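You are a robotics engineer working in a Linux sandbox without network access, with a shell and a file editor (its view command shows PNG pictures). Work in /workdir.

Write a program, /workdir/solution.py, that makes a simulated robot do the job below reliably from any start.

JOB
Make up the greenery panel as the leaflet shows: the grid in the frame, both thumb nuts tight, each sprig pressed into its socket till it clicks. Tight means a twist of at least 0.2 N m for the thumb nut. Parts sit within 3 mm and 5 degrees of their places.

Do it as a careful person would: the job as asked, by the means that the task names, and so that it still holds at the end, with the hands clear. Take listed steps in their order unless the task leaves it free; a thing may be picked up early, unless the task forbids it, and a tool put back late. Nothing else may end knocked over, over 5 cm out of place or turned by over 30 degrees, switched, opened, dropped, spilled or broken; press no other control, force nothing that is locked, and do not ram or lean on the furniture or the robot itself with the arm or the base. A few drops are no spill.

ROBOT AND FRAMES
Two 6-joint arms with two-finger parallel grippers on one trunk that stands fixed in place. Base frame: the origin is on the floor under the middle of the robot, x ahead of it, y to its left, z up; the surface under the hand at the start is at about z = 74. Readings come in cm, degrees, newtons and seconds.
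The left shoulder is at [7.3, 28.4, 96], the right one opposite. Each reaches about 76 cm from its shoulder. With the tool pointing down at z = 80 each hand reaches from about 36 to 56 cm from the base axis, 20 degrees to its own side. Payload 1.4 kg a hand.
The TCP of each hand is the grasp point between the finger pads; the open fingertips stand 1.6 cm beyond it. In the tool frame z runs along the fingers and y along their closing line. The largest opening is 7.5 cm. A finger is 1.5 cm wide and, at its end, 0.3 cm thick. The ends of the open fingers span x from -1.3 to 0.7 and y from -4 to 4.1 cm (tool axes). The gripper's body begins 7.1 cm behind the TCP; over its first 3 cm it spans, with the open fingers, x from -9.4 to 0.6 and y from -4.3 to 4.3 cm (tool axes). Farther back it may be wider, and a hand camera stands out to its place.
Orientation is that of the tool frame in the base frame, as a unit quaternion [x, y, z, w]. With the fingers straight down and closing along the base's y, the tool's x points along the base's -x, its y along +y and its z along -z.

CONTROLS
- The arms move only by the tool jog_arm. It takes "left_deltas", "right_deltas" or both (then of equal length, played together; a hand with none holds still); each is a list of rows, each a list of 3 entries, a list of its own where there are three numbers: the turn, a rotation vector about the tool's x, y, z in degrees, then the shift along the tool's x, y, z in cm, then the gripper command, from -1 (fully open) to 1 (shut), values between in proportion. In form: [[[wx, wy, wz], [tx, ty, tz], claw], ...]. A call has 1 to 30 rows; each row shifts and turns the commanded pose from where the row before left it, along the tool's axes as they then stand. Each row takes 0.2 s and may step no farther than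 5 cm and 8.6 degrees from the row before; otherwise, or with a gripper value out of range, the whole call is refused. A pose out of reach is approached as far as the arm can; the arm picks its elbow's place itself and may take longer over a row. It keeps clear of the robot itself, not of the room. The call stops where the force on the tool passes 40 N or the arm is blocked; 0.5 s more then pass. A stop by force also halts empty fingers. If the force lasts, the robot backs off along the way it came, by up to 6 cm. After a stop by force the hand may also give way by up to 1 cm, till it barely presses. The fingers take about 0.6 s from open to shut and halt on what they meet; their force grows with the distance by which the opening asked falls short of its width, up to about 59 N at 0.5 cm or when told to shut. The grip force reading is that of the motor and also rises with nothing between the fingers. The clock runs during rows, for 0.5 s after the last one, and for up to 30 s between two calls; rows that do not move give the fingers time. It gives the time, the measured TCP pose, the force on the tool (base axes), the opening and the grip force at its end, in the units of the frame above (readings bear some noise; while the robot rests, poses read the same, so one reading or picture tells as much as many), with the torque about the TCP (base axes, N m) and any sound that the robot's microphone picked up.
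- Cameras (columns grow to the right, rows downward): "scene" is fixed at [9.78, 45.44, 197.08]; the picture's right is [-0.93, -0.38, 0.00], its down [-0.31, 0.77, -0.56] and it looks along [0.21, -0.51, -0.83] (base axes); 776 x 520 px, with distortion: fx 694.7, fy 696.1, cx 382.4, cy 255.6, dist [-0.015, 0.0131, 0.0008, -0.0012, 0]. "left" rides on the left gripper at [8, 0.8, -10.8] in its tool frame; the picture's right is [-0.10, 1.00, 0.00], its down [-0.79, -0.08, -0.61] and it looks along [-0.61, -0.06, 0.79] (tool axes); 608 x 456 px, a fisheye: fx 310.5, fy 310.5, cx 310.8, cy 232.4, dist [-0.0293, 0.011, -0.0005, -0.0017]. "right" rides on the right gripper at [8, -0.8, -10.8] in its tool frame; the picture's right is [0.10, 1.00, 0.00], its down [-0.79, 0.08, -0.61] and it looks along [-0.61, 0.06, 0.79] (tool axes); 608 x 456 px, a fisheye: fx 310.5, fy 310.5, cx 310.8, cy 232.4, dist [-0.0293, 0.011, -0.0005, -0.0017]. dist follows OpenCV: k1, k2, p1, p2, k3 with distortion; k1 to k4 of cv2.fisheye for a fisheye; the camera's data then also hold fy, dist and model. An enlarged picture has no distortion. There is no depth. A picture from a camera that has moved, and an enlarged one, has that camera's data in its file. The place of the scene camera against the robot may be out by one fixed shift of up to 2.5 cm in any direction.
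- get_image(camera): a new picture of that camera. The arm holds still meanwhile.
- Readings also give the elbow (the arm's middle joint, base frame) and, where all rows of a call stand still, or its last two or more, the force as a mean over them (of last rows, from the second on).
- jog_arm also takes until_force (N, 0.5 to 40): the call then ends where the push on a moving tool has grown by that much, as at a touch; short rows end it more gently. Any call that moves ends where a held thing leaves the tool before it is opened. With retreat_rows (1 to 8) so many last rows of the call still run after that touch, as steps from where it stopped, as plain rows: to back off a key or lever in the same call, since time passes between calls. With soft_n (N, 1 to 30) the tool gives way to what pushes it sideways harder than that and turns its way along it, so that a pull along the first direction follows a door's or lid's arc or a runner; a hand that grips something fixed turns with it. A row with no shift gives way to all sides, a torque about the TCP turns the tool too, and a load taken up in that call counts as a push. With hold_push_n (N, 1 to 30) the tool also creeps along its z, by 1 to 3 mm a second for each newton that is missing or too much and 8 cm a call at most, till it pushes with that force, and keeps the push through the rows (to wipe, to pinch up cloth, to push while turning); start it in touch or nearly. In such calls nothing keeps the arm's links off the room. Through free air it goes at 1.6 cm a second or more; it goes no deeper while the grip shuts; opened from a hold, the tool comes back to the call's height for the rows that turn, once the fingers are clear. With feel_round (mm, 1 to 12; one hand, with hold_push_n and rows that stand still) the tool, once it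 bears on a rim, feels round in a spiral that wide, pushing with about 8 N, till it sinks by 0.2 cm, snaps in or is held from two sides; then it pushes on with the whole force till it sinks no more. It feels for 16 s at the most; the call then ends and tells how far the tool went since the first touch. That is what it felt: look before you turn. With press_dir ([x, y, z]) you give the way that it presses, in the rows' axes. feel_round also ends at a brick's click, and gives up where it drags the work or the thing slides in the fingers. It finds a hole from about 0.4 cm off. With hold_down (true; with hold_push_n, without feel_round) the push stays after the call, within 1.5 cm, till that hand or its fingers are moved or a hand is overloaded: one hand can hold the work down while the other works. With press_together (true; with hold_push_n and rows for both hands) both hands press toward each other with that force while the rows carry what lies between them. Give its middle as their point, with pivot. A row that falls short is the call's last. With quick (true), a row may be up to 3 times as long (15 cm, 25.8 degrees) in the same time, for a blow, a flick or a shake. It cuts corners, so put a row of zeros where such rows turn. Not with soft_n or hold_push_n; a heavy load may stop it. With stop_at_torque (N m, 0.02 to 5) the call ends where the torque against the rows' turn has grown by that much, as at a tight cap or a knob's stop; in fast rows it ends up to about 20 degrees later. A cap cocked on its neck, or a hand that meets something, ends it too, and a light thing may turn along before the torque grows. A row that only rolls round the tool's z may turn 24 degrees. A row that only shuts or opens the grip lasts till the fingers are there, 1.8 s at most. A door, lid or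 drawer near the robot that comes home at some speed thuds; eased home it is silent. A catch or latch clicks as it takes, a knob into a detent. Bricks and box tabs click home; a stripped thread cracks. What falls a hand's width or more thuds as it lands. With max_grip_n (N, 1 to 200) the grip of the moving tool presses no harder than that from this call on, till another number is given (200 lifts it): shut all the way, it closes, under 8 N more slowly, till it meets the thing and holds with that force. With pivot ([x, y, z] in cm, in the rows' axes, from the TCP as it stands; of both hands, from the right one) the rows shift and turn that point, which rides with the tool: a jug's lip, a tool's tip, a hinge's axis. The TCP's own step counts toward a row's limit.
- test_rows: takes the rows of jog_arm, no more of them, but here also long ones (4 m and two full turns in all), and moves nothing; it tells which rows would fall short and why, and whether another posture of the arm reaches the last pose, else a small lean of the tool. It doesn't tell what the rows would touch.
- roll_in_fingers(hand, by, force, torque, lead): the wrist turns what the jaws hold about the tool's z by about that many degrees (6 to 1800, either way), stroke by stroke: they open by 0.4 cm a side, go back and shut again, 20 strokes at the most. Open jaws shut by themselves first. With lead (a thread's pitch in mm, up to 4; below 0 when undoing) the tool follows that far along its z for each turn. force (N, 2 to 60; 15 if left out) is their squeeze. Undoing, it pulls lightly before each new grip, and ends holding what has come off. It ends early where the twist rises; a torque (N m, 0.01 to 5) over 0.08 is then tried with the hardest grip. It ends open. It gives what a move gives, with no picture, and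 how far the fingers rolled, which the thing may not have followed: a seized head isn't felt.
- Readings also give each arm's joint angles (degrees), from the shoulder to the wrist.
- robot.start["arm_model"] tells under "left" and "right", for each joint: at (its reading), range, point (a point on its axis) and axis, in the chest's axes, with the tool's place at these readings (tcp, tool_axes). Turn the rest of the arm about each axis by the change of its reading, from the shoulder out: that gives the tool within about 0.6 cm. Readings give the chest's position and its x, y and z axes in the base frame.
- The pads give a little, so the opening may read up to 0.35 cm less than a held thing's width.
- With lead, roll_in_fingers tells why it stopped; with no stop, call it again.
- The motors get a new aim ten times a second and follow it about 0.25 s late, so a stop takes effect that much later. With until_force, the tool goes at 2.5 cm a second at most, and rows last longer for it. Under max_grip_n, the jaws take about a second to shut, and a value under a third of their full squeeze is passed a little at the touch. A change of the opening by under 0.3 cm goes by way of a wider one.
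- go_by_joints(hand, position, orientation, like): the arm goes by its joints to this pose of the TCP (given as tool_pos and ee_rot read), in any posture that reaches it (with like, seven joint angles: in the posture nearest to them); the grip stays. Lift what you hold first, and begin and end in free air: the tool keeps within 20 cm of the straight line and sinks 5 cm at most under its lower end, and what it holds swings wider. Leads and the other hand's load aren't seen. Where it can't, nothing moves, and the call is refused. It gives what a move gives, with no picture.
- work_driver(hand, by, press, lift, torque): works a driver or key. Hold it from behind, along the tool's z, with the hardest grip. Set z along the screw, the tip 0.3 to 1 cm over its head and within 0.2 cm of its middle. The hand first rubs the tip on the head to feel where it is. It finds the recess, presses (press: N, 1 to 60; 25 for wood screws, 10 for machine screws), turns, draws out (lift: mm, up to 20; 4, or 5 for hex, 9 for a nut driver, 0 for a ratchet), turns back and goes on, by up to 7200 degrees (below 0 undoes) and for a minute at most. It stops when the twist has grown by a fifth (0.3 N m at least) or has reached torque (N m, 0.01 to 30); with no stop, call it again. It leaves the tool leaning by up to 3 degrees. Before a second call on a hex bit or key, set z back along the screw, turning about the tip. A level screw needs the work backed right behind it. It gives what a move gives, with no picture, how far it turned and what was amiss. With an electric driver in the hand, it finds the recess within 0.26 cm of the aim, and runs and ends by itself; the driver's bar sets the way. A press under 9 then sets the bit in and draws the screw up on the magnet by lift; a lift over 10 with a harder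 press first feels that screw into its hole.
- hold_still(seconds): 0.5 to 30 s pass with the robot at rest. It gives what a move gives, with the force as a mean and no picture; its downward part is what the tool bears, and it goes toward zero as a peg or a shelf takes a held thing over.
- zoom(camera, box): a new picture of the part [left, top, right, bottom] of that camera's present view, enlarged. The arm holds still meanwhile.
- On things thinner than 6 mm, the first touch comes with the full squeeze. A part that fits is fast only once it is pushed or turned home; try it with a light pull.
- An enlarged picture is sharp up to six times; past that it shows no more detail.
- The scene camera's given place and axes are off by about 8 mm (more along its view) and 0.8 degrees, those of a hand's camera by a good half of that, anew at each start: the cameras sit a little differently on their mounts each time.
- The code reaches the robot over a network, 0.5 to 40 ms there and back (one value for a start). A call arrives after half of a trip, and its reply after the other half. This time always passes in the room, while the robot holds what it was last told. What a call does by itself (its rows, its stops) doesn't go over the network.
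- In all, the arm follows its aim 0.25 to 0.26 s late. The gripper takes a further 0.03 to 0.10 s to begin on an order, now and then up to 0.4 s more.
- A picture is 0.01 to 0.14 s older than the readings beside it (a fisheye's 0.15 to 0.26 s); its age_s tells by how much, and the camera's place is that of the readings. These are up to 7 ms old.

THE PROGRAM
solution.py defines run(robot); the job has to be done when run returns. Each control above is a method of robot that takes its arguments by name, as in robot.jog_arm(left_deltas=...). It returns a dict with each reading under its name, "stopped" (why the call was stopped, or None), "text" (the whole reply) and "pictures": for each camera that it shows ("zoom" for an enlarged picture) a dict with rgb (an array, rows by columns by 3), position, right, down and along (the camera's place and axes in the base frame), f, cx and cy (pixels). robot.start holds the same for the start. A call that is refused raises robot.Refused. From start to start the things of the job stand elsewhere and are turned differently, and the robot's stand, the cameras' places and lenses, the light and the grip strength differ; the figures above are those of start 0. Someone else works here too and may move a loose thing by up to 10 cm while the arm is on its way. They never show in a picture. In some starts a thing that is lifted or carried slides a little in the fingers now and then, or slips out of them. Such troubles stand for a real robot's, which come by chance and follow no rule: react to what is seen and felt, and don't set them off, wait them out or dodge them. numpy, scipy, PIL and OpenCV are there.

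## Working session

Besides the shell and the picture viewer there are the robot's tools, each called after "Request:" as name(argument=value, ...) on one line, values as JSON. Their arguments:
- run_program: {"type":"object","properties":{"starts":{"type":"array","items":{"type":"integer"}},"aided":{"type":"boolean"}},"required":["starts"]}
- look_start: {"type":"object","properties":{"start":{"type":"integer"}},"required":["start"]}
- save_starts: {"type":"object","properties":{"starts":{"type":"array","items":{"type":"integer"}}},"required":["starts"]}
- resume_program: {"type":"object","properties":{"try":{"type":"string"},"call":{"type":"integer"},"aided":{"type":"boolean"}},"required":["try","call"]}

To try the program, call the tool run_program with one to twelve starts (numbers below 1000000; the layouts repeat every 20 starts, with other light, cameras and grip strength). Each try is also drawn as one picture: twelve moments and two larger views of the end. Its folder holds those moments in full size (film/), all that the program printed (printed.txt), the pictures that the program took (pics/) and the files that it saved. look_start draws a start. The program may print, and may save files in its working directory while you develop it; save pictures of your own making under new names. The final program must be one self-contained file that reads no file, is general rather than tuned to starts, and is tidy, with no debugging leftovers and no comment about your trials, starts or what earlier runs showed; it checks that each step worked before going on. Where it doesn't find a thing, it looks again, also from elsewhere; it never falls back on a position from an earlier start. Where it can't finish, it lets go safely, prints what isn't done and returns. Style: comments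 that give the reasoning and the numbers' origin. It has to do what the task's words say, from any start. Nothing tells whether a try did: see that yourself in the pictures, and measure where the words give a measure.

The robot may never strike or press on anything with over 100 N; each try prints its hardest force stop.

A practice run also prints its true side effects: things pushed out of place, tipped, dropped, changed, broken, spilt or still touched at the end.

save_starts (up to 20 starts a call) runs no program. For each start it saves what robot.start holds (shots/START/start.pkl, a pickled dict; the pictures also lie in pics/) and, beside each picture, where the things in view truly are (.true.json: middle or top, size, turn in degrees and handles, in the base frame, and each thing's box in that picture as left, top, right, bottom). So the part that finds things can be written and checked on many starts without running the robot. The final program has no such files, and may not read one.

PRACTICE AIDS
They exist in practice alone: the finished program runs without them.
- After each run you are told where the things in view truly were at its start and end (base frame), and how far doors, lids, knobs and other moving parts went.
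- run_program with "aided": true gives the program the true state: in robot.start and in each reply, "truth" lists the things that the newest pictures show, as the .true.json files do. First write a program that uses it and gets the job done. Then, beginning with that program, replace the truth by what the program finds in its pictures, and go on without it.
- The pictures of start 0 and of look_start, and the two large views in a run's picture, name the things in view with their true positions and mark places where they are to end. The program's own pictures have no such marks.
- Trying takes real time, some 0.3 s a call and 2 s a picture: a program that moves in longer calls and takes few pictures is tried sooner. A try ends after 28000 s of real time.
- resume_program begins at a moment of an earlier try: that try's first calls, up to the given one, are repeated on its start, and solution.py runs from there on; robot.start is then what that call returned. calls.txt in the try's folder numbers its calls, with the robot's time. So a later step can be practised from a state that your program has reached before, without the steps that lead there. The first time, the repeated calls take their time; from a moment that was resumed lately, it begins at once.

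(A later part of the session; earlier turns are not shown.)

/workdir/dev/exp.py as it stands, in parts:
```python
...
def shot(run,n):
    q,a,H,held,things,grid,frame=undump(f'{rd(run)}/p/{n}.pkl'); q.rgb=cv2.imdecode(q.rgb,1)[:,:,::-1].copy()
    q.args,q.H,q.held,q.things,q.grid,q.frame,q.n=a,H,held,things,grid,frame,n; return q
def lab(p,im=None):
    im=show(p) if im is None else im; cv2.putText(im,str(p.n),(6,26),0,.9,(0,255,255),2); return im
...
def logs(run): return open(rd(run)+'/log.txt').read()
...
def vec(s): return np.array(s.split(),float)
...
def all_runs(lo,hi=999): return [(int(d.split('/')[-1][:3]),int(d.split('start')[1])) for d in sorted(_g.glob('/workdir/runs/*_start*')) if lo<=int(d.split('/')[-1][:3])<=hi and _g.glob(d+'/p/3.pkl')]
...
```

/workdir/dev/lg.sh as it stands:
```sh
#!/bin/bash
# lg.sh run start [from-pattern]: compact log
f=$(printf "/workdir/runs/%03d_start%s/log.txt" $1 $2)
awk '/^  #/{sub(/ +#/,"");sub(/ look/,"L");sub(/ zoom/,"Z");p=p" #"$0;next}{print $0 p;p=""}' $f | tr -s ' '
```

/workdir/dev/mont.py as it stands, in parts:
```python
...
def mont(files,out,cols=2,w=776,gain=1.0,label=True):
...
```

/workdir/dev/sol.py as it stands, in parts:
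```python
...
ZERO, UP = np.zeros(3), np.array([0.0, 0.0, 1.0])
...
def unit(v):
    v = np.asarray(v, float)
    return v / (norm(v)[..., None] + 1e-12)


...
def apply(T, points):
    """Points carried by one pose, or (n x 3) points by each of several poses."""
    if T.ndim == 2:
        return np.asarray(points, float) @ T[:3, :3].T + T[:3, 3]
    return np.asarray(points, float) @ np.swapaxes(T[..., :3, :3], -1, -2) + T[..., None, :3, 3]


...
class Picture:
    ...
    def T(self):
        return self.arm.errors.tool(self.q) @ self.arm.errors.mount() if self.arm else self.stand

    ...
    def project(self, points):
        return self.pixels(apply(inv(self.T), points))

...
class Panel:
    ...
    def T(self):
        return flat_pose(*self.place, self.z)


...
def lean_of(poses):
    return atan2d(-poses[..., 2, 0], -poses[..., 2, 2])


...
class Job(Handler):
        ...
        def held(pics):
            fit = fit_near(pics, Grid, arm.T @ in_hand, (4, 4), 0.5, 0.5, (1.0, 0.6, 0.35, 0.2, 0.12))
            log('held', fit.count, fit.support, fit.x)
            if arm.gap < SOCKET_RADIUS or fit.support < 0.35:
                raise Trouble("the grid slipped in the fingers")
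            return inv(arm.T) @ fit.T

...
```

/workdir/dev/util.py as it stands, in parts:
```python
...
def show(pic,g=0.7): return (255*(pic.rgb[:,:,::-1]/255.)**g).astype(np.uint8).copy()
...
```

View /workdir/view/a.png

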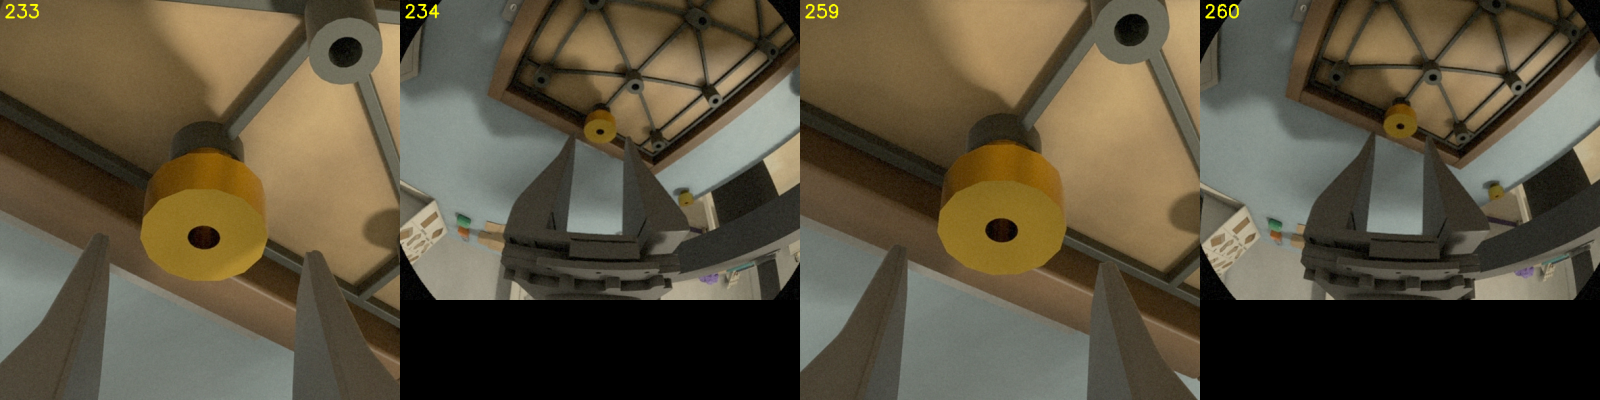

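```bash
cd /workdir; cat src/50_fit.py
```

```text
# ---------------------------------------------------------------------------
# Fitting the parts' outlines to pictures
# ---------------------------------------------------------------------------
# A shape has outline(eye): points on its visible edges as seen from eye, with the direction
# of the edge and the outward side at each; and contrast(points, inner, outer): how much the
# colours on the two sides of an edge look like its own at those points. Its swell is how much
# larger or smaller it may look all round, which must not be taken for nearer or farther.

def straight(a, b, outward, spacing, trim=0.0):
    """Outline rows (point, direction, outward) along the line from a to b."""
    a, b = np.asarray(a, float), np.asarray(b, float)
    length, along = norm(b - a), unit(b - a)
    steps = np.linspace(trim, length - trim, max(2, round((length - 2 * trim) / spacing)))
    return np.array([(a + t * along, along, outward) for t in steps])


def arc(centre, radius, toward, span, count):
    """Outline rows on a level circle, within span degrees of the direction toward."""
    outward = about(2, np.linspace(-span, span, count)) @ unit(np.multiply(toward, [1, 1, 0]))
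    return np.stack([centre + radius * outward, np.cross(UP, outward), outward], 1)


def flanks(eye, foot, top, radius, spacing):
    """Outline rows on both sides of a cylinder."""
    side = unit(np.cross(np.subtract(top, foot), eye - foot))
    return np.concatenate([straight(foot + radius * s, top + radius * s, s, spacing) for s in (side, -side)])


def post(eye, foot, top, radius):
    """Outline rows all round an upright cylinder."""
    foot, top = np.asarray(foot, float), np.asarray(top, float)
    return np.concatenate([arc(top, radius, (top - eye) * np.sign(eye[2] - top[2]), 80, 18),
                           arc(foot, radius, (eye - foot) * np.sign(eye[2] - foot[2]), 80, 18),
                           flanks(eye, foot + 0.1 * UP, top - 0.1 * UP, radius, 0.1)])


def find_edges(pic, shape, T, reach):
    """Search across a shape's outline (at pose T in the camera's axes) for its true edges.

    Returns the outline points that were found, for each the normal of the plane through the
    camera and the edge, and the number of points that were in view.
    """
    rows = shape.outline(inv(T)[:3, 3])
    points = apply(T, rows[:, 0])
    across = unit(np.cross(points, rows[:, 1] @ T[:3, :3].T))
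    across *= np.sign(np.sum(across * (rows[:, 2] @ T[:3, :3].T), 1))[:, None]
    # Samples lie half a blur width apart; the two sides' colours are read four samples off.
    step = np.median(norm(np.vstack([points, T[:3, 3]]))) / pic.focal[0] * (0.5 if pic.model else 1.2)
    half = int(max(reach / step, 3)) + 4
    offsets = np.arange(-half, half + 1) * step
    uv = pic.pixels(points[:, None] + across[:, None] * offsets[:, None])
    rgb = sample(pic.smooth, uv)
    colours = log_colour(rgb) - pic.tint
    slope = norm(rgb[:, 5:-3] - rgb[:, 3:-5])
    in_view = pic.sees(uv) | isinstance(shape, Fingers)
    fitting = shape.contrast(rows[:, 0], colours[:, :-8], colours[:, 8:]) * in_view[:, :-8] * in_view[:, 8:]
    peak = (slope[:, 1:-1] >= slope[:, :-2]) & (slope[:, 1:-1] > slope[:, 2:])
    merit = peak * (fitting * slope)[:, 1:-1] * (1 - 0.5 * (offsets[5:-5] / offsets[-5]) ** 2)
    n, best = np.arange(len(rows)), merit.argmax(1) + 1
    found = (merit.max(1) > 0) & (fitting[n, best] > 0.5)
    before, at, after = slope[n, best - 1], slope[n, best], slope[n, best + 1]
    offset = offsets[best + 4] + 0.5 * step * (before - after) / np.minimum(before - 2 * at + after, -1e-6)
    sight = unit(points + across * offset[:, None])
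    normals = unit(across - sight * np.sum(across * sight, 1)[:, None])
    return rows[found, 0], normals[found], int(np.sum(in_view[:, half - 4] & in_view[:, half + 4]))


class Fit:
    """The pose place(x) that lays a shape's outline on its edges in the pictures.

    x is held near 0 within spread. reaches are the search widths, round by round. The pose is
    in the frame in which the cameras are given (the room if they are left out). support is
    the share of the visible outline that lies on edges, count the number of such points.
    """

    def __init__(self, pics, shape, place, spread, reaches, cameras=None):
        views = [inv(T) for T in cameras or [pic.T for pic in pics]]
        spread = np.asarray(spread, float)
        x = np.zeros(len(spread) + 1)      # in units of spread; the last is the swell
        for reach in reaches:
            found = [find_edges(pic, shape, view @ place(x[:-1] * spread), reach) for pic, view in zip(pics, views)]
            distance = np.mean([norm((view @ place(x[:-1] * spread))[:3, 3]) for view in views])
            scale = reach / 5 / distance

            def misses(y):
                T, swell = place(y[:-1] * spread), y[-1] * shape.swell
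                return np.concatenate([np.sum(unit(apply(view @ T, points) + swell * normals) * normals, 1)
                                       for view, (points, normals, _) in zip(views, found)]) / scale

            for _ in range(4):     # Gauss-Newton steps in which stray edges count for little
                miss = misses(x)
                slopes = np.column_stack([(misses(x + d) - miss) / 1e-4 for d in np.eye(len(x)) * 1e-4])
                weighted = slopes.T / (1 + miss ** 2) / 10     # about 10 neighbours share one error
                x = x - np.linalg.solve(weighted @ slopes + np.eye(len(x)), weighted @ miss + x)
        self.x, self.T = x[:-1] * spread, place(x[:-1] * spread)
        self.covariance = np.linalg.inv(weighted @ slopes + np.eye(len(x)))[:-1, :-1] * np.outer(spread, spread)
        self.count = int(np.sum(np.abs(misses(x)) < 2))
        self.support = self.count / max(1, sum(seen for _, _, seen in found))


def fit_near(pics, shape, guess, turn, level, height, reaches):
    """A fit round a guess that may be tilted and turned by turn (two angles), and shifted by level and height."""
    return Fit(pics, shape, lambda x: pose(guess[:3, :3] @ rot(x[:3]), guess[:3, 3] + x[3:]),
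               [turn[0], turn[0], turn[1], level, level, height], reaches)


class Fingers:
    """The outline of the open fingers' last 2.5 cm, in the tool frame."""
    swell = 0.0
    TIP = np.array([0.7, 0.0, 1.6])     # midway between the corners nearest the camera
    # Each edge: its ends, with y counted from the pad, and its outward side.
    EDGES = [((0.7, 0.33, 1.3), (0.7, 0.78, -1.1), (0, 1, 0)), ((0.7, 0.1, 1.62), (0.7, 0.2, 1.62), (0.8, 0, 0.6)),
             ((0.6, 0, 1.51), (-0.3, 0, 1.45), (0, -1, 0)), ((-0.42, 0, 1.33), (-2.0, 0, -0.62), (0, -1, 0))]

    def __init__(self, gap):
        rows = np.concatenate([straight(a, b, out, 0.2) for a, b, out in self.EDGES])
        rows[:, 0, 1] += gap / 2
        self.rows = np.concatenate([rows, rows * [1, -1, 1]])

    def outline(self, eye):
        return self.rows

    @staticmethod
    def contrast(points, inner, outer):
        return (likeness(inner, "hand") * above(norm(outer - inner), 0.18, 0.1)
                * above(outer[..., 2], inner[..., 2], 0.2))


def find_mount(hand, pics):
    """The camera's true pose in the tool frame, from where the fingers show in its pictures."""
    fingers, mount = Fingers(pics[0].gap), nominal_mount(hand)
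    grey = np.mean([pic.mask("hand") for pic in pics], 0)     # the background changes, the fingers stay
    sideways = np.arange(-1.4, 1.41, 0.07)                    # three times the mount's usual error
    shifts = lattice(sideways, sideways, np.arange(-1.8, 1.81, 0.3)) @ mount[:3, :3].T
    inner, outer = (sample(grey, pics[0].pixels(apply(inv(mount), shifts[:, None] + fingers.rows[:, 0]
                                                      + d * fingers.rows[:, 2]))) for d in (-0.12, 0.12))
    tip = fingers.TIP + shifts[(inner - outer).mean(1).argmax()]
    fit = Fit(pics, fingers, lambda x: pose(about(2, x[3]), tip + x[:3]) @ shift(-fingers.TIP),
              [0.3] * 4, (0.2, 0.12, 0.08), [mount] * len(pics))
    if fit.support < 0.4:
        raise Trouble(f"the {hand} camera does not show its fingers")
    return inv(fit.T) @ mount


class Frame:
    """The wooden frame: its outline and that of its back board within the rim."""
    swell = 0.0
    cue_height = 1.5
    least_support = 0.55

    @staticmethod
    def outline(eye):
        rows = []
        for axis, sign in itertools.product((0, 1), (1, -1)):
            out, along = np.eye(3)[axis] * sign, np.eye(3)[1 - axis]
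            # A wall that faces the eye is seen down to its foot; otherwise its top edge shows.
            for half, z in ((FRAME_OUTER, 0.0 if eye @ out > FRAME_OUTER[axis] else FRAME_RIM),
                            (FRAME_INNER, FRAME_RIM if eye @ out > FRAME_INNER[axis] else FRAME_FLOOR)):
                middle, end = out * half[axis] + UP * z, along * half[1 - axis]
                edge = straight(middle - end, middle + end, out, 0.5, 0.6)
                if z == 0.0:       # a grey stop on the table hides the middle of each side's foot
                    edge = edge[np.abs(edge[:, 0] @ along) > 0.68 * half[1 - axis]]
                rows.append(edge)
        return np.concatenate(rows)

    @staticmethod
    def contrast(points, inner, outer):
        outside = np.any(np.abs(points[:, :2]) > np.add(FRAME_INNER, 0.5), 1)[:, None]
        brown_in, brown_out = (above(side[..., 0], 0.26, 0.1) for side in (inner, outer))
        lighter = inner[..., 2] - outer[..., 2]
        return brown_in * np.where(outside, 1 - brown_out, brown_out * above(lighter, 0.1, 0.1))

    @staticmethod
    def cue(pic, uv):
        return sample(pic.mask("wood") - pic.mask("table"), uv)

    @staticmethod
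    def pattern(xy):
        beyond = (np.abs(xy) - FRAME_OUTER).max(-1)
        return (beyond < 0) * np.where(beyond > -3, 1.0, 0.3) - (beyond > 0) * (beyond < 3)


class Studs:
    """The flanks of the frame's two studs, bright steel against the wood; the held grid hides their ends."""
    swell = 0.03

    @staticmethod
    def outline(eye):
        feet = np.array([(x, 0, FRAME_FLOOR + 0.1) for x in (STUD_X, -STUD_X)])
        return np.concatenate([flanks(eye, foot, foot + 1.4 * UP, STUD_RADIUS, 0.05) for foot in feet])

    @staticmethod
    def contrast(points, inner, outer):
        return above(outer[..., 0] - inner[..., 0], 0.06, 0.04) * above(inner[..., 2] - outer[..., 2], -0.6, 0.2)


def grid_bars():
    """The grid's long bars as outline rows on their middle lines, clear of the sockets."""
    (x, y), z, rows = GRID_BORDER, BAR / 2, []
    for side in (1, -1):
        inner = [((0, 0), (side * PITCH, 0)), ((side * PITCH, 0), (side * STUD_X, 0))]
        for k in (-PITCH, 0, PITCH):
            corners = [(k, 0), (k - PITCH / 2, side * ROW), (k + PITCH / 2, side * ROW)]
            inner += itertools.combinations(corners, 2)
        border = [((-x, side * y), (x, side * y)), ((side * x, -y), (side * x, y))]
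        for bars, trim in ((inner, 1.3), (border, 0.6)):
            rows += [straight((*a, z), (*b, z), unit([a[1] - b[1], b[0] - a[0], 0]), 0.7, trim) for a, b in bars]
    return np.concatenate(rows)


class Grid:
    """The lattice grid: both edges of its dark bars, and the far rims of its sockets and eyes."""
    swell = 0.02
    cue_height = BAR / 2
    least_support = 0.45           # in the frame, the rim hides some of the outer bars
    BARS = grid_bars()

    @classmethod
    def outline(cls, eye):
        middle, along, side = cls.BARS.transpose(1, 0, 2)
        facing = np.sign(np.sum((eye - middle) * side, 1))[:, None]
        corner = (side - facing * UP) * BAR / 2
        rows = [np.stack([middle + s * corner, along, s * side], 1) for s in (1, -1)]
        tops = [((*xy, SOCKET_TOP), SOCKET_RADIUS) for xy in SOCKETS]
        tops += [((x, 0, EYE_TOP), EYE_RADIUS) for x in (STUD_X, -STUD_X)]
        return np.concatenate(rows + [arc(top, radius, top - eye, 90, 7) for top, radius in tops])

    @staticmethod
    def contrast(points, inner, outer):
        return above(outer[..., 2] - inner[..., 2], 0.25, 0.2)

    @staticmethod
    def cue(pic, uv):
        light = sample(pic.colours, uv)[..., 2]
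        return np.minimum(cv2.morphologyEx(light, cv2.MORPH_BLACKHAT, np.ones((7, 7))), 0.6)

    @classmethod
    def pattern(cls, xy):
        distance = norm(xy[..., None, :] - cls.BARS[:, 0, :2]).min(-1)
        ridge, near = np.exp(-(distance / 0.7) ** 2), distance < 2.5
        return (ridge - ridge[near].mean()) * near


class Socket:
    """One socket, about the middle of its top: dark against the wood, and its hole darker still."""
    swell = 0.02

    @staticmethod
    def outline(eye):
        return np.concatenate([post(eye, -SOCKET_TOP * UP, ZERO, SOCKET_RADIUS), arc(ZERO, 0.29, eye, 170, 30)])

    @staticmethod
    def contrast(points, inner, outer):
        return above(outer[..., 2] - inner[..., 2], 0.25, 0.2) * above(0.3, norm(inner[..., :2] - [0.14, -0.25]), 0.1)


class Nut:
    """A thumb nut's head, and as much of its neck as stands out from behind that."""
    swell = 0.01

    @staticmethod
    def outline(eye):
        neck = post(eye, -NUT.height * UP, -0.6 * UP, 0.76)
        sight = neck[:, None, 0] + np.linspace(-3, 3, 40)[:, None] * unit(eye)
        on_head = ((norm(sight[..., :2]) < 1.3) & (np.abs(sight[..., 2]) < 0.7)).any(1)
        return np.concatenate([post(eye, -0.595 * UP, 0.595 * UP, 1.267), neck[~on_head]])

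    @staticmethod
    def contrast(points, inner, outer):
        return above(outer[..., 1] - inner[..., 1], 0.25, 0.2) * above(inner[..., 0], 0.05, 0.1)


class Head:
    """A sprig's head, apart from where the stem stands out from it."""
    swell = 0.2

    def __init__(self, kind):
        self.kind = kind

    def outline(self, eye):
        ball = arc(ZERO, self.kind.radius, (1, 0, 0), 178.5, 120) @ swing(UP, eye / FLATNESS).T
        return ball[ball[:, 2, 2] > -0.85] * FLATNESS

    def contrast(self, points, inner, outer):
        return likeness(inner, self.kind.colour) * (1 - likeness(outer, self.kind.colour))


class Stem(Head):
    """A sprig's green stem and collar, as far as they show. Both have a chamfer of about 0.08 cm."""
    swell = 0.02
    TIP, SHOULDER = -SPRIG_HEIGHT * UP, (STEM_LENGTH - SPRIG_HEIGHT) * UP

    def outline(self, eye):
        outward = (eye - self.TIP) * np.sign(eye[2] - self.TIP[2])
        stem = np.concatenate([arc(self.TIP, STEM_RADIUS - 0.07, outward, 70, 9),
                               flanks(eye, self.TIP + 0.1 * UP, self.SHOULDER - 0.1 * UP, STEM_RADIUS, 0.1)])
        rim = arc(self.SHOULDER, COLLAR_RADIUS - 0.1, outward, 75, 21)
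        collar = flanks(eye, self.SHOULDER + 0.15 * UP, self.SHOULDER + (COLLAR_LENGTH - 0.1) * UP, COLLAR_RADIUS, 0.1)
        sight = stem[:, None, 0] - self.SHOULDER + np.linspace(-2, 2, 41)[:, None] * unit(eye - self.TIP)
        on_collar = (norm(sight[..., :2]) < COLLAR_RADIUS) & (sight[..., 2] > 0.03)
        rows = np.concatenate([stem[~on_collar.any(1)], rim[:5], rim[-5:], collar])
        return rows[self.shows(rows[:, 0], eye)]

    def shows(self, points, eye):
        """Whether points are neither behind the head nor, if that is green too, in front of it."""
        points, sight = points / FLATNESS, unit((eye - points) / FLATNESS)
        in_front = (np.sum(points * sight, -1) > 0) & (self.kind != BOXWOOD)
        return in_front | (norm(np.cross(points, sight)) > self.kind.radius + 0.2)

    def contrast(self, points, inner, outer):
        return likeness(inner, "stem") * (1 - likeness(outer, "stem"))


def match_from_above(pic, shape, z, near=None, within=6.0):
    """Rough pose of the frame or grid: its pattern is tried on the picture laid flat."""
    cell, half = 0.5, 42           # 21 cm from the middle holds either pattern at any turn
    if near is None:               # everything that the arms can reach
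        low, high, yaws = np.array([10.0, -70.0]), np.array([75.0, 70.0]), np.arange(0, 180, 4)
    else:
        low, high, yaws = near[:2, 3] - within, near[:2, 3] + within, yaw_of(near) + np.arange(-9, 10, 3)
    xs, ys = (np.arange(a - half * cell, b + half * cell, cell / 2) - cell / 4 for a, b in zip(low, high))
    xs, ys = xs[:len(xs) // 2 * 2], ys[:len(ys) // 2 * 2]
    uv = pic.project(lattice(xs, ys, [z + shape.cue_height])).reshape(len(xs), len(ys), 2)
    cue = cv2.resize(shape.cue(pic, uv) * pic.sees(uv), None, fx=0.5, fy=0.5, interpolation=cv2.INTER_AREA)
    span = np.arange(-half, half + 1)
    cells = lattice(span, span).reshape(len(span), len(span), 2)
    pattern = shape.pattern(cells * cell).astype(np.float32)
    best = (-np.inf, None)
    for yaw in yaws:
        turned = sample(pattern, (cells @ about(2, yaw)[:2, :2])[..., ::-1] + half)
        scores = cv2.matchTemplate(cue, turned, cv2.TM_CCORR)
        if scores.max() > best[0]:
            place = low + np.array(np.unravel_index(scores.argmax(), scores.shape)) * cell
            best = (scores.max(), flat_pose(*place, yaw, z))
    return best[1]


def fit_panel(pic, shape, guess, reaches=(1.5, 1.0, 0.6, 0.35, 0.2)):
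    """The frame's or grid's pose in one picture, or None if too little of it is made out."""
    fit = Fit([pic], shape, lambda x: nudge(guess, x), [3, 3, 3, 2, 2, 2], reaches)
    return fit if fit.count > 120 and fit.support > shape.least_support else None
```

```bash
cd /workdir; dev/lg.sh 34 50 | sed -n '/== yellow sprig 4/,/== purple sprig 1/p' | cut -c1-200;  dev/lg.sh 34 47 | sed -n '/== purple sprig 2/,/== boxwood sprig 1/p;/== boxwood sprig 3/,/== boxwood sprig 4/p' | cut -c1-200
```

```text
== yellow sprig 4 380.9 800.8
stem -0.05 0.51 [-0.14 0.51 0.85] #511L #512Z #515L #516Z
stem fit 18 0.51 [-0.18 0.48 0.86] [0.01 0.01 0.01]
stem -0.55 0.4 [-0.15 0.44 0.88] #519L #520Z #523L #524Z
stem fit 47 0.59 [0.03 0.74 0.67] [-0. 0.04 -0.01]
located yellow sprig [ 50.45 -24.79 76.8 ] [0.03 0.74 0.67] 0.59
plan 1.98 right [ 0.79 -0. 0.62]
take 0.72 [0.03 0.02 0.01] #528Z
take 0.59 [ 0.03 -0.03 0. ] #530Z
gap 4.08 [-0.17 0.02 0.18]
 inhand 21 0.44 [ 0. 0. 0. -0.16 -0. -0.1 ] #534Z
 inhand 42 0.93 [-0.44 0.09 0.55 0.15 0. 0.08]
 inhand 12 0.24 [ 0. 0. 0. 0.07 -0. 0.07] #537Z
 inhand 39 0.87 [ 0.13 0.03 -0.21 0. -0. 0.01]
 socket 51 0.69 [ 0.04 -0.02 -0. ]
 sunk [ 0.1 -0.06 -0.18] [-5.4, 1.0, 8.7]
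 inhand 24 0.49 [ 0. 0. 0. 0.15 -0. 0.08] #547Z
 inhand 32 0.71 [-0.15 -0.99 0.23 -0.15 0. -0.05]
 socket 29 0.3 [-0.04 -0.08 -0.01]
 RIM [ 0.22 -0.06 -0.19] [ 0.02 -0.07 -0.14]
 sunk [-0.07 -0.03 -0.15] [-2.8, -1.5, 7.3]
 inhand 19 0.4 [ 0. 0. 0. 0.12 -0. 0.08] #557Z
 inhand 30 0.67 [-0.01 -0.6 0.05 -0.11 0. -0.04]
 socket 31 0.32 [ 0.13 -0.03 0.01]
 RIM [-0. -0.03 -0.18] [-0.2 -0.04 -0.12]
 sunk [-0.02 -0.1 -0.03] [-6.7, -3.2, 6.7]
 inhand 26 0.57 [ 0. 0. 0. 0.13 -0. 0.06] #567Z
 inhand 40 0.89 [-0.05 0.15 0.1 -0.11 -0. -0.05]
 socket 36 0.37 [-0.07 -0.09 -0.01]
 RIM [ 0.03 -0.02 -0.04] [ 0.06 -0.02 -0.05]
 sunk [ 0.01 -0.04 -0.09] [-4.7, -0.8, 8.4]
 inhand 21 0.46 [ 0. 0. 0. 0.2 -0. 0.14] #578Z
 inhand 39 0.87 [-0.06 -0.46 0.18 -0.22 -0.01 -0.1 ]
 socket 27 0.28 [ 0.11 -0.01 0. ]
 RIM [ 0.1 -0.05 -0.1 ] [-0.05 -0.06 -0.05]
 sunk [-0.02 -0.05 0.09] [-1.1, -0.9, 4.8]
 inhand 23 0.5 [ 0. 0. 0. 0.19 -0. 0.11] #585Z
 inhand 32 0.71 [ 0.06 -0.58 0.02 -0.19 -0. -0.08]
 socket 51 0.52 [ 0.03 0.05 -0. ]
 RIM [ 0.01 -0.11 0.08] [ 0.2 -0.1 0.02]
 sunk [ 0.04 -0.01 -0.2 ] [-6.4, -2.0, 9.8]
TROUBLE the yellow sprig does not go into place
lay 11.78 [33.6 8.24 76.39] [ 0.41 -0.72 0.56]
== yellow sprig 4 380.9 892.0
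stem -0.45 0.53 [ 0.26 -0.75 0.62] #613L #614Z #617L #618Z
stem fit 32 0.82 [ 0.29 -0.78 0.55] [-0.03 -0.03 -0. ]
stem -0.45 0.53 [ 0.26 -0.7 0.67] #621L #622Z #625L #626Z
stem fit 44 0.77 [ 0.28 -0.8 0.54] [-0.01 -0.1 0.01]
located yellow sprig [33.06 8.01 76.27] [ 0.28 -0.8 0.54] 0.77
plan 0.72 right [ 0.59 -0. 0.81]
take 0.65 [0.01 0.05 0.01] #631Z
take 0.51 [-0.01 -0. 0. ] #635Z
gap 4.15 [-0.33 -0.03 0.24]
 inhand 27 0.5 [ 0. 0. 0. -0.01 0. -0.02] #638Z
 inhand 33 0.85 [ 0.16 0.07 -0.1 0.03 0. 0.02]
 inhand 25 0.45 [0. 0. 0. 0.04 0. 0. ] #641Z
 inhand 30 0.77 [-0.1 -0.28 0.06 -0.03 0. -0.01]
 socket 64 0.72 [-0.02 0.02 -0. ]
 sunk [ 0.05 -0.07 -0.67] [-1.4, -0.9, -0.2]
 press [ 0.03 -0.03 0.01] [ 0.15 -0.21 0.16] 35 [0.3, -0.5, 1.0] heard: snap
checkpoint 6 call 654
== purple sprig 1 380.9 946.9
== purple sprig 2 373.3 933.7
stem 1.05 1.05 [0. 0. 1.] #631L #632Z #635L #636Z
located purple sprig [ 71.21 -38.76 77.91] [0. 0. 1.] 0.9
plan 2.32 right [ 0.67 -0.26 0.69]
take 0.87 [-0.01 0.16 -0.05] #640Z
take 0.9 [0.03 0.05 0.05] #645Z
gap 4.34 [ 0.02 -0.08 0.43]
 inhand 56 0.82 [0. 0. 0. 0.07 0. 0.05] #650Z
 inhand 45 0.96 [ 1.26 -0.8 -2.57 -0.08 0.02 -0.02]
 inhand 65 0.93 [0. 0. 0. 0.05 0. 0.03] #653Z
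 inhand 30 0.64 [-0.31 -0.43 -0.41 -0.05 -0.01 -0.02]
 socket 64 0.83 [-0. 0.02 -0. ]
 sunk [ 0.02 -0.01 -0.16] [-6.3, 0.2, 10.5]
 inhand 55 0.8 [0. 0. 0. 0.06 0. 0.03] #661Z
 inhand 28 0.62 [ 0. -0.23 -0.41 -0.05 0. -0.02]
 socket 42 0.43 [-0.1 -0.02 -0.01]
 RIM [ 0.15 -0.03 -0.17] [-0.02 0.05 -0.09]
 sunk [ 0. -0.03 -0.05] [-4.8, -1.2, 8.7]
 inhand 63 0.93 [0. 0. 0. 0.08 0. 0.06] #671Z
 inhand 28 0.62 [ 0.05 0.01 -0.03 -0.06 -0. -0.03]
 socket 44 0.45 [-0.04 -0.04 -0.01]
 RIM [ 0.04 -0.02 -0.07] [-0.01 0.01 -0.05]
 sunk [ 0.04 -0. 0.07] [-3.9, -0.7, 7.9]
 inhand 65 0.96 [0. 0. 0. 0.06 0. 0.05] #679Z
 inhand 34 0.76 [-0.99 -0.84 -0.58 -0.08 0.01 -0.03]
 socket 73 0.74 [ 0.05 0.1 -0.01]
 RIM [ 0.11 -0.12 0.08] [ 0.27 -0.2 0. ]
 sunk [-0.03 0.08 -0.68] [0.2, -0.5, 0.8]
 press [-0. 0.05 0.16] [-0.06 0.07 -0.16] 41 [-3.2, -1.5, 1.7] heard: snap
checkpoint 4 call 695
== boxwood sprig 1 373.3 993.0
== boxwood sprig 3 373.3 1079.1
stem 0.35 0.38 [0.07 0. 1. ] #775L #776Z #779L #780Z
located boxwood sprig [ 44.45 -44.78 78. ] [0. 0. 1.] 0.95
plan 0.0 right [ 0.47 -0. 0.88]
take 0.93 [ 0.01 0.11 -0.03] #784Z
take 0.88 [ 0.02 0.1 -0.05] #786Z
gap 4.18 [-0.27 0.06 0.18]
 inhand 48 0.73 [ 0. 0. 0. 0.02 0. -0.05] #791Z
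 inhand 30 0.91 [ 0.07 -0.83 -0.02 -0.07 0. -0.03]
 inhand 35 0.52 [ 0. 0. 0. 0.07 -0. -0. ] #794Z
 inhand 30 0.91 [ 0.05 -0.7 -0.01 -0.03 0.01 -0.01]
 socket 78 0.82 [-0.08 -0.07 -0. ]
 sunk [-0.04 0.04 -0.1 ] [-0.8, 0.7, 10.4]
 inhand 35 0.53 [ 0. 0. 0. 0.06 -0. -0.01] #806Z
 inhand 29 0.88 [ 0.14 0.21 -0.08 -0.03 -0. -0.01]
 socket 50 0.51 [-0.11 -0. -0.01]
 RIM [ 0.01 0.03 -0.09] [-0.05 0.04 -0.05]
 sunk [-0.04 0.04 -0.03] [-1.8, -0.5, 6.1]
 inhand 35 0.54 [ 0. 0. 0. 0.06 -0. -0. ] #818Z
 inhand 30 0.91 [-0.01 -0.01 0. -0.04 -0. -0.02]
 socket 47 0.48 [ 0.03 0.04 -0. ]
 RIM [-0.1 0.01 -0.02] [-0.06 0. -0.05]
 sunk [-0.07 0.03 -0.11] [-0.9, -0.4, 8.2]
 inhand 40 0.61 [ 0. 0. 0. 0.06 -0. -0.01] #832Z
 inhand 29 0.88 [-0.2 -0.68 0.11 -0.05 -0. -0.02]
 socket 47 0.48 [-0.03 0.01 -0. ]
 RIM [-0.02 0.01 -0.09] [-0.07 0.01 -0.05]
 sunk [-0.07 -0.02 -0.64] [-0.8, 0.4, 0.9]
 press [-0.02 0.03 0.23] [ 0.09 0.31 -0.01] 26 [-5.8, -4.0, 2.6] heard: snap
checkpoint 1 call 847
== boxwood sprig 4 373.3 1147.9
```

```bash
cd /workdir/dev; cat w.py; cat exp.py; python3 w.py 34 50 3 520 537 547 557 567 578 585
```

```text
# w.py run start cols width n...: pictures, with the held thing's predicted outline
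from exp import *
a=list(map(int,sys.argv[1:])); ims=[]
for n in a[4:]:
    p=shot(a[:2],n); im=lab(p)
    if p.held: over(im,p,Nut if p.held.kind==NUT else Stem(KINDS[p.held.kind.name]),p.arm.T@p.H)
    ims.append(im)
mont(ims,'/workdir/view/a.png',a[2],a[3])
from util import *
def survey(robot):
    arms={h:Arm(robot,h) for h in SIDE}; pics={h:[] for h in SIDE}
    for h,a in arms.items():
        s=SIDE[h]
        st=[(50,22,96,-20,0),(45,36,104,25,25),(20,36,104,-30,20),(0,22,96,25,0),(-15,37,104,20,28),(-40,34,104,-10,15),(-35,22,96,-15,0)]
        for az,r,z,hd,ln in st:
            a.follow(a.sweep(a.T,a.station(s*az,r,z,s*hd,ln)),4.5,8.5); a.jog([(ZERO,ZERO)]); pics[h].append(a.look())
    return arms,pics
def strip(o):
    if isinstance(o,Picture):
        for k in ('smooth','colours','clear'): o.__dict__.pop(k,None)
        o.masks={}
class P(pickle.Pickler):
    def persistent_id(s,o):
        strip(o)
        return 'robot' if o is s.robot and o is not None else None
def save(o,f,robot=None):
    with open(f,'wb') as fh: p=P(fh); p.robot=robot; p.dump(o)
def restore(f,robot=None):
    u=pickle.Unpickler(open(f,'rb')); u.persistent_load=lambda i:robot; return u.load()
def say(arm,tag=''):
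    r=arm.reply; h=arm.hand
    extra=[l for l in r['text'].split('\n') if not l.startswith(('left_','right_','chest','time_s'))]
    print(tag,'t',r['time_s'],'p',arm.T[:3,3],'F',r.get(h+'_mean force',r[h+'_wrist_force']),'M',r[h+'_moment'],'gap',arm.gap,r[h+'_grasp_force'],'|',' '.join(extra)[:420])
def d6(T): return np.r_[rotvec(T[:3,:3]),T[:3,3]]
def job1(robot):
    J=restore('/workdir/runs/007_start1/job.pkl',robot); J2,D=restore('/workdir/runs/009_start1/d.pkl')
    for a in J.arms: a.errors.values=np.r_[a.errors.values,0,0,0]
    arm=J.arms[1]; J.grid=Panel(Grid,J.frame.T,74.9)
    for e in D['panel']: e[0].arm=arm; J.sight(e[0],J.grid)
    J.calibration.solve()
    K={k.name:k for k in (NUT,*PLANTING)}
    for t in J.things: t.kind=K[t.kind.name]
    return J,arm
import glob as _g
def rd(run): return _g.glob(f'/workdir/runs/{run[0]:03d}_start{run[1]}')[0]
def shot(run,n):
    q,a,H,held,things,grid,frame=undump(f'{rd(run)}/p/{n}.pkl'); q.rgb=cv2.imdecode(q.rgb,1)[:,:,::-1].copy()
    q.args,q.H,q.held,q.things,q.grid,q.frame,q.n=a,H,held,things,grid,frame,n; return q
def lab(p,im=None):
    im=show(p) if im is None else im; cv2.putText(im,str(p.n),(6,26),0,.9,(0,255,255),2); return im
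def over(im,p,shape,T,col=(0,0,255),r=1.5): return dots(im,p.project(apply(T,shape.outline(apply(inv(T),p.T[:3,3]))[:,0])),col,r)
import re
def logs(run): return open(rd(run)+'/log.txt').read()
KINDS={k.name:k for k in (NUT,*PLANTING)}
def vec(s): return np.array(s.split(),float)
def locs(run):
    """(kind, centre, axis, zoom numbers) for each 'located' line"""
    out=[];z=[]
    for l in logs(run).splitlines():
        m=re.match(r'  #(\d+) zoom',l)
        if m: z.append(int(m[1])); continue
        m=re.match(r'located (\w+ \w+) \[(.*?)\] \[(.*?)\]',l)
        if m: out.append((KINDS[m[1]],vec(m[2]),unit(vec(m[3])),z))
        if not l.startswith(('  #','stem','PATH')): z=[]
    return out
def first_cp(run):
    job=undump(sorted(_g.glob(rd(run)+'/cp*.pkl'),key=lambda f:-int(f.split('cp')[-1][:-4]))[0])[0]
    for t in job.things: t.kind=KINDS[t.kind.name]
    return job
def all_runs(lo,hi=999): return [(int(d.split('/')[-1][:3]),int(d.split('start')[1])) for d in sorted(_g.glob('/workdir/runs/*_start*')) if lo<=int(d.split('/')[-1][:3])<=hi and _g.glob(d+'/p/3.pkl')]
def survey_pics(run,job):
    pics=[shot(run,int(m)) for m in re.findall(r'#(\d+) look',logs(run))[:14]]
    for p in pics: p.arm=[a for a in job.arms if a.hand==p.arm.hand][0]
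    return pics
```

View /workdir/view/a.png

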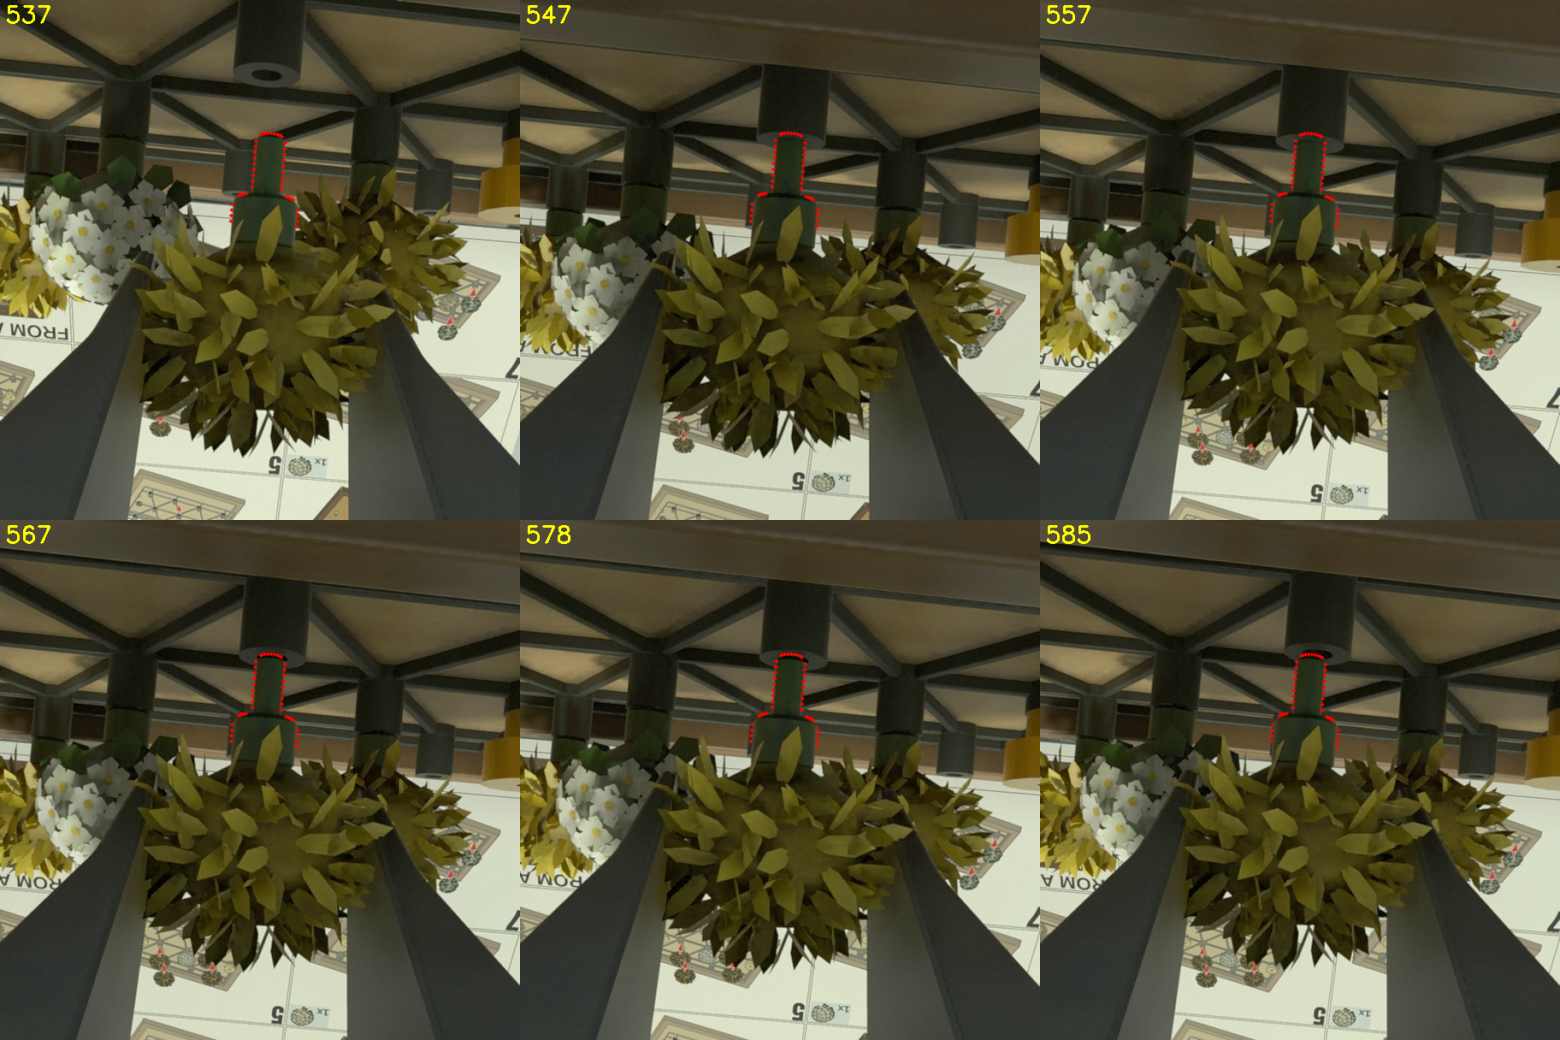

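```bash
cd /workdir/dev; cat > z.py <<'E'
# z.py run start cols width n...: enlarged tips
from exp import *
a=list(map(int,sys.argv[1:])); ims=[]
for n in a[4:]:
    p=shot(a[:2],n); im=show(p)
    u,v=p.project(apply(p.arm.T@p.H,-p.held.kind.height*UP)).astype(int)
    r=int(1.1*p.focal[0]/14)
    im=cv2.resize(im[max(v-r,0):v+r,max(u-r,0):u+r],(500,500),interpolation=cv2.INTER_CUBIC)
    im=np.clip(im.astype(float)*200/np.percentile(im,98),0,255).astype(np.uint8)
    ims.append(lab(p,im))
mont(ims,'/workdir/view/a.png',a[2],a[3])
E
python3 z.py 34 50 3 450 537 547 557 567 578 585
```

```text
(no output)
```

View /workdir/view/a.png

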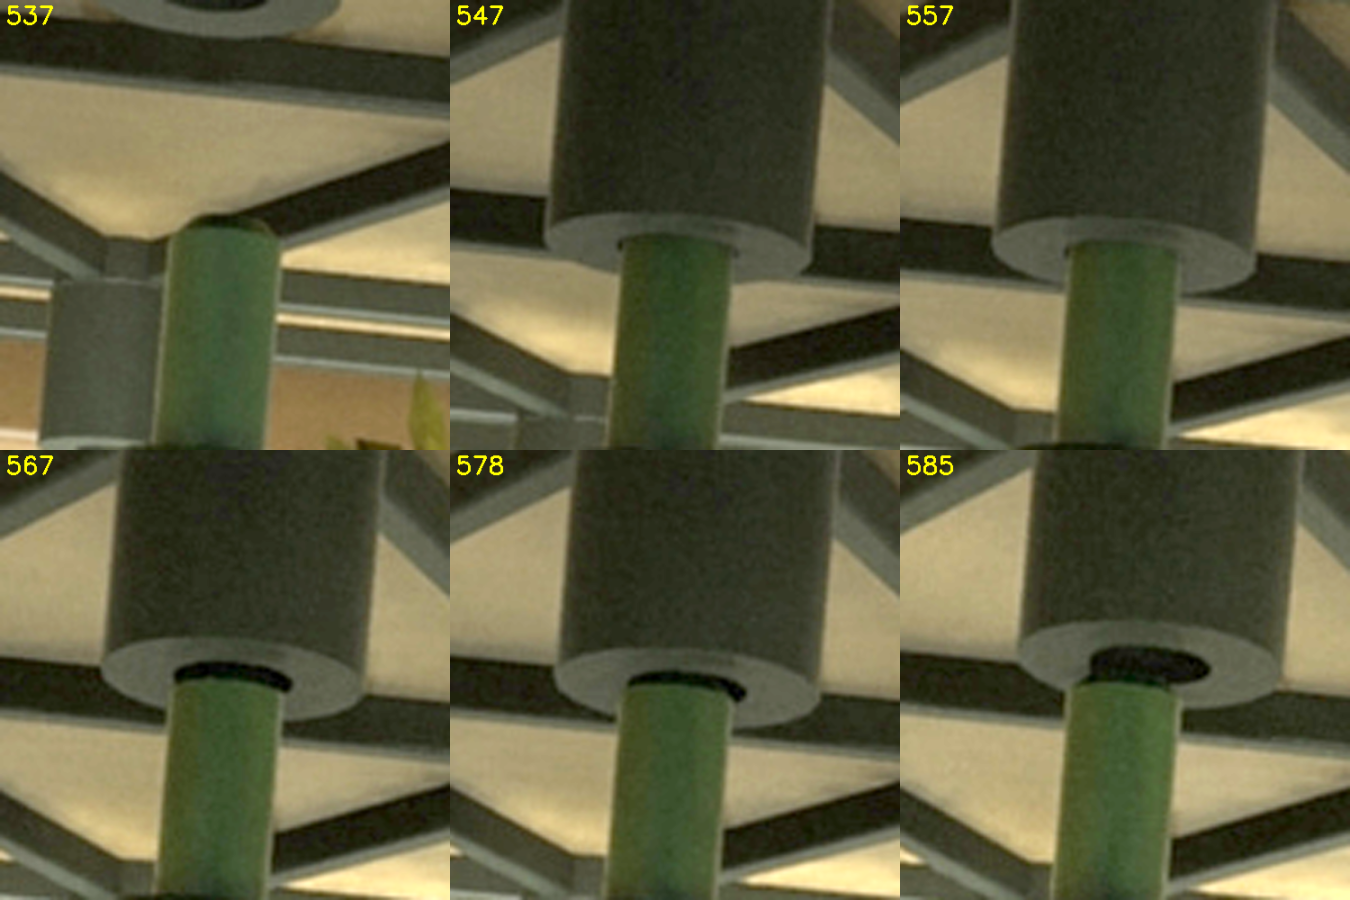

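```bash
cd /workdir/dev; cat > z2.py <<'E'
# all sprig RIM pictures
from exp import *
ims=[]
for run in all_runs(int(sys.argv[1]),int(sys.argv[2])):
    L=logs(run).splitlines(); z=None
    for l in L:
        k=re.match(r'  #(\d+) zoom',l)
        if k: z=int(k[1])
        if l.startswith('=='): nut='nut' in l; n=0
        if l.startswith(' sunk'): v=re.findall(r'\[(.*?)\]',l); off,F=vec(v[0]),vec(v[1].replace(',',' '))
        if l.startswith(' RIM') and not nut:
            p=shot(run,z); im=show(p); n+=1
            u,v=p.project(apply(p.arm.T@p.H,-p.held.kind.height*UP)).astype(int)
            r=int(0.9*p.focal[0]/14)
            im=cv2.resize(im[max(v-r,0):v+r,max(u-r,0):u+r],(300,300),interpolation=cv2.INTER_CUBIC)
            im=np.clip(im.astype(float)*220/np.percentile(im,95),0,255).astype(np.uint8)
            h=unit((p.arm.T[:3,3]-p.T[:3,3])*[1,1,0]); s=np.cross(UP,h)
            cv2.putText(im,f'{run} {z} n{n} L{int(lean_of(p.arm.T))}',(3,18),0,.6,(0,255,255),2)
            cv2.putText(im,f'z{off[2]:.2f} F{F@h:.0f},{F@s:.0f},{F[2]:.0f}',(3,290),0,.7,(0,255,255),2)
            ims.append(im)
print(len(ims)); mont(ims[-42:],'/workdir/view/a.png',7,260)
E
python3 z2.py 28 34
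```

```text
27
```

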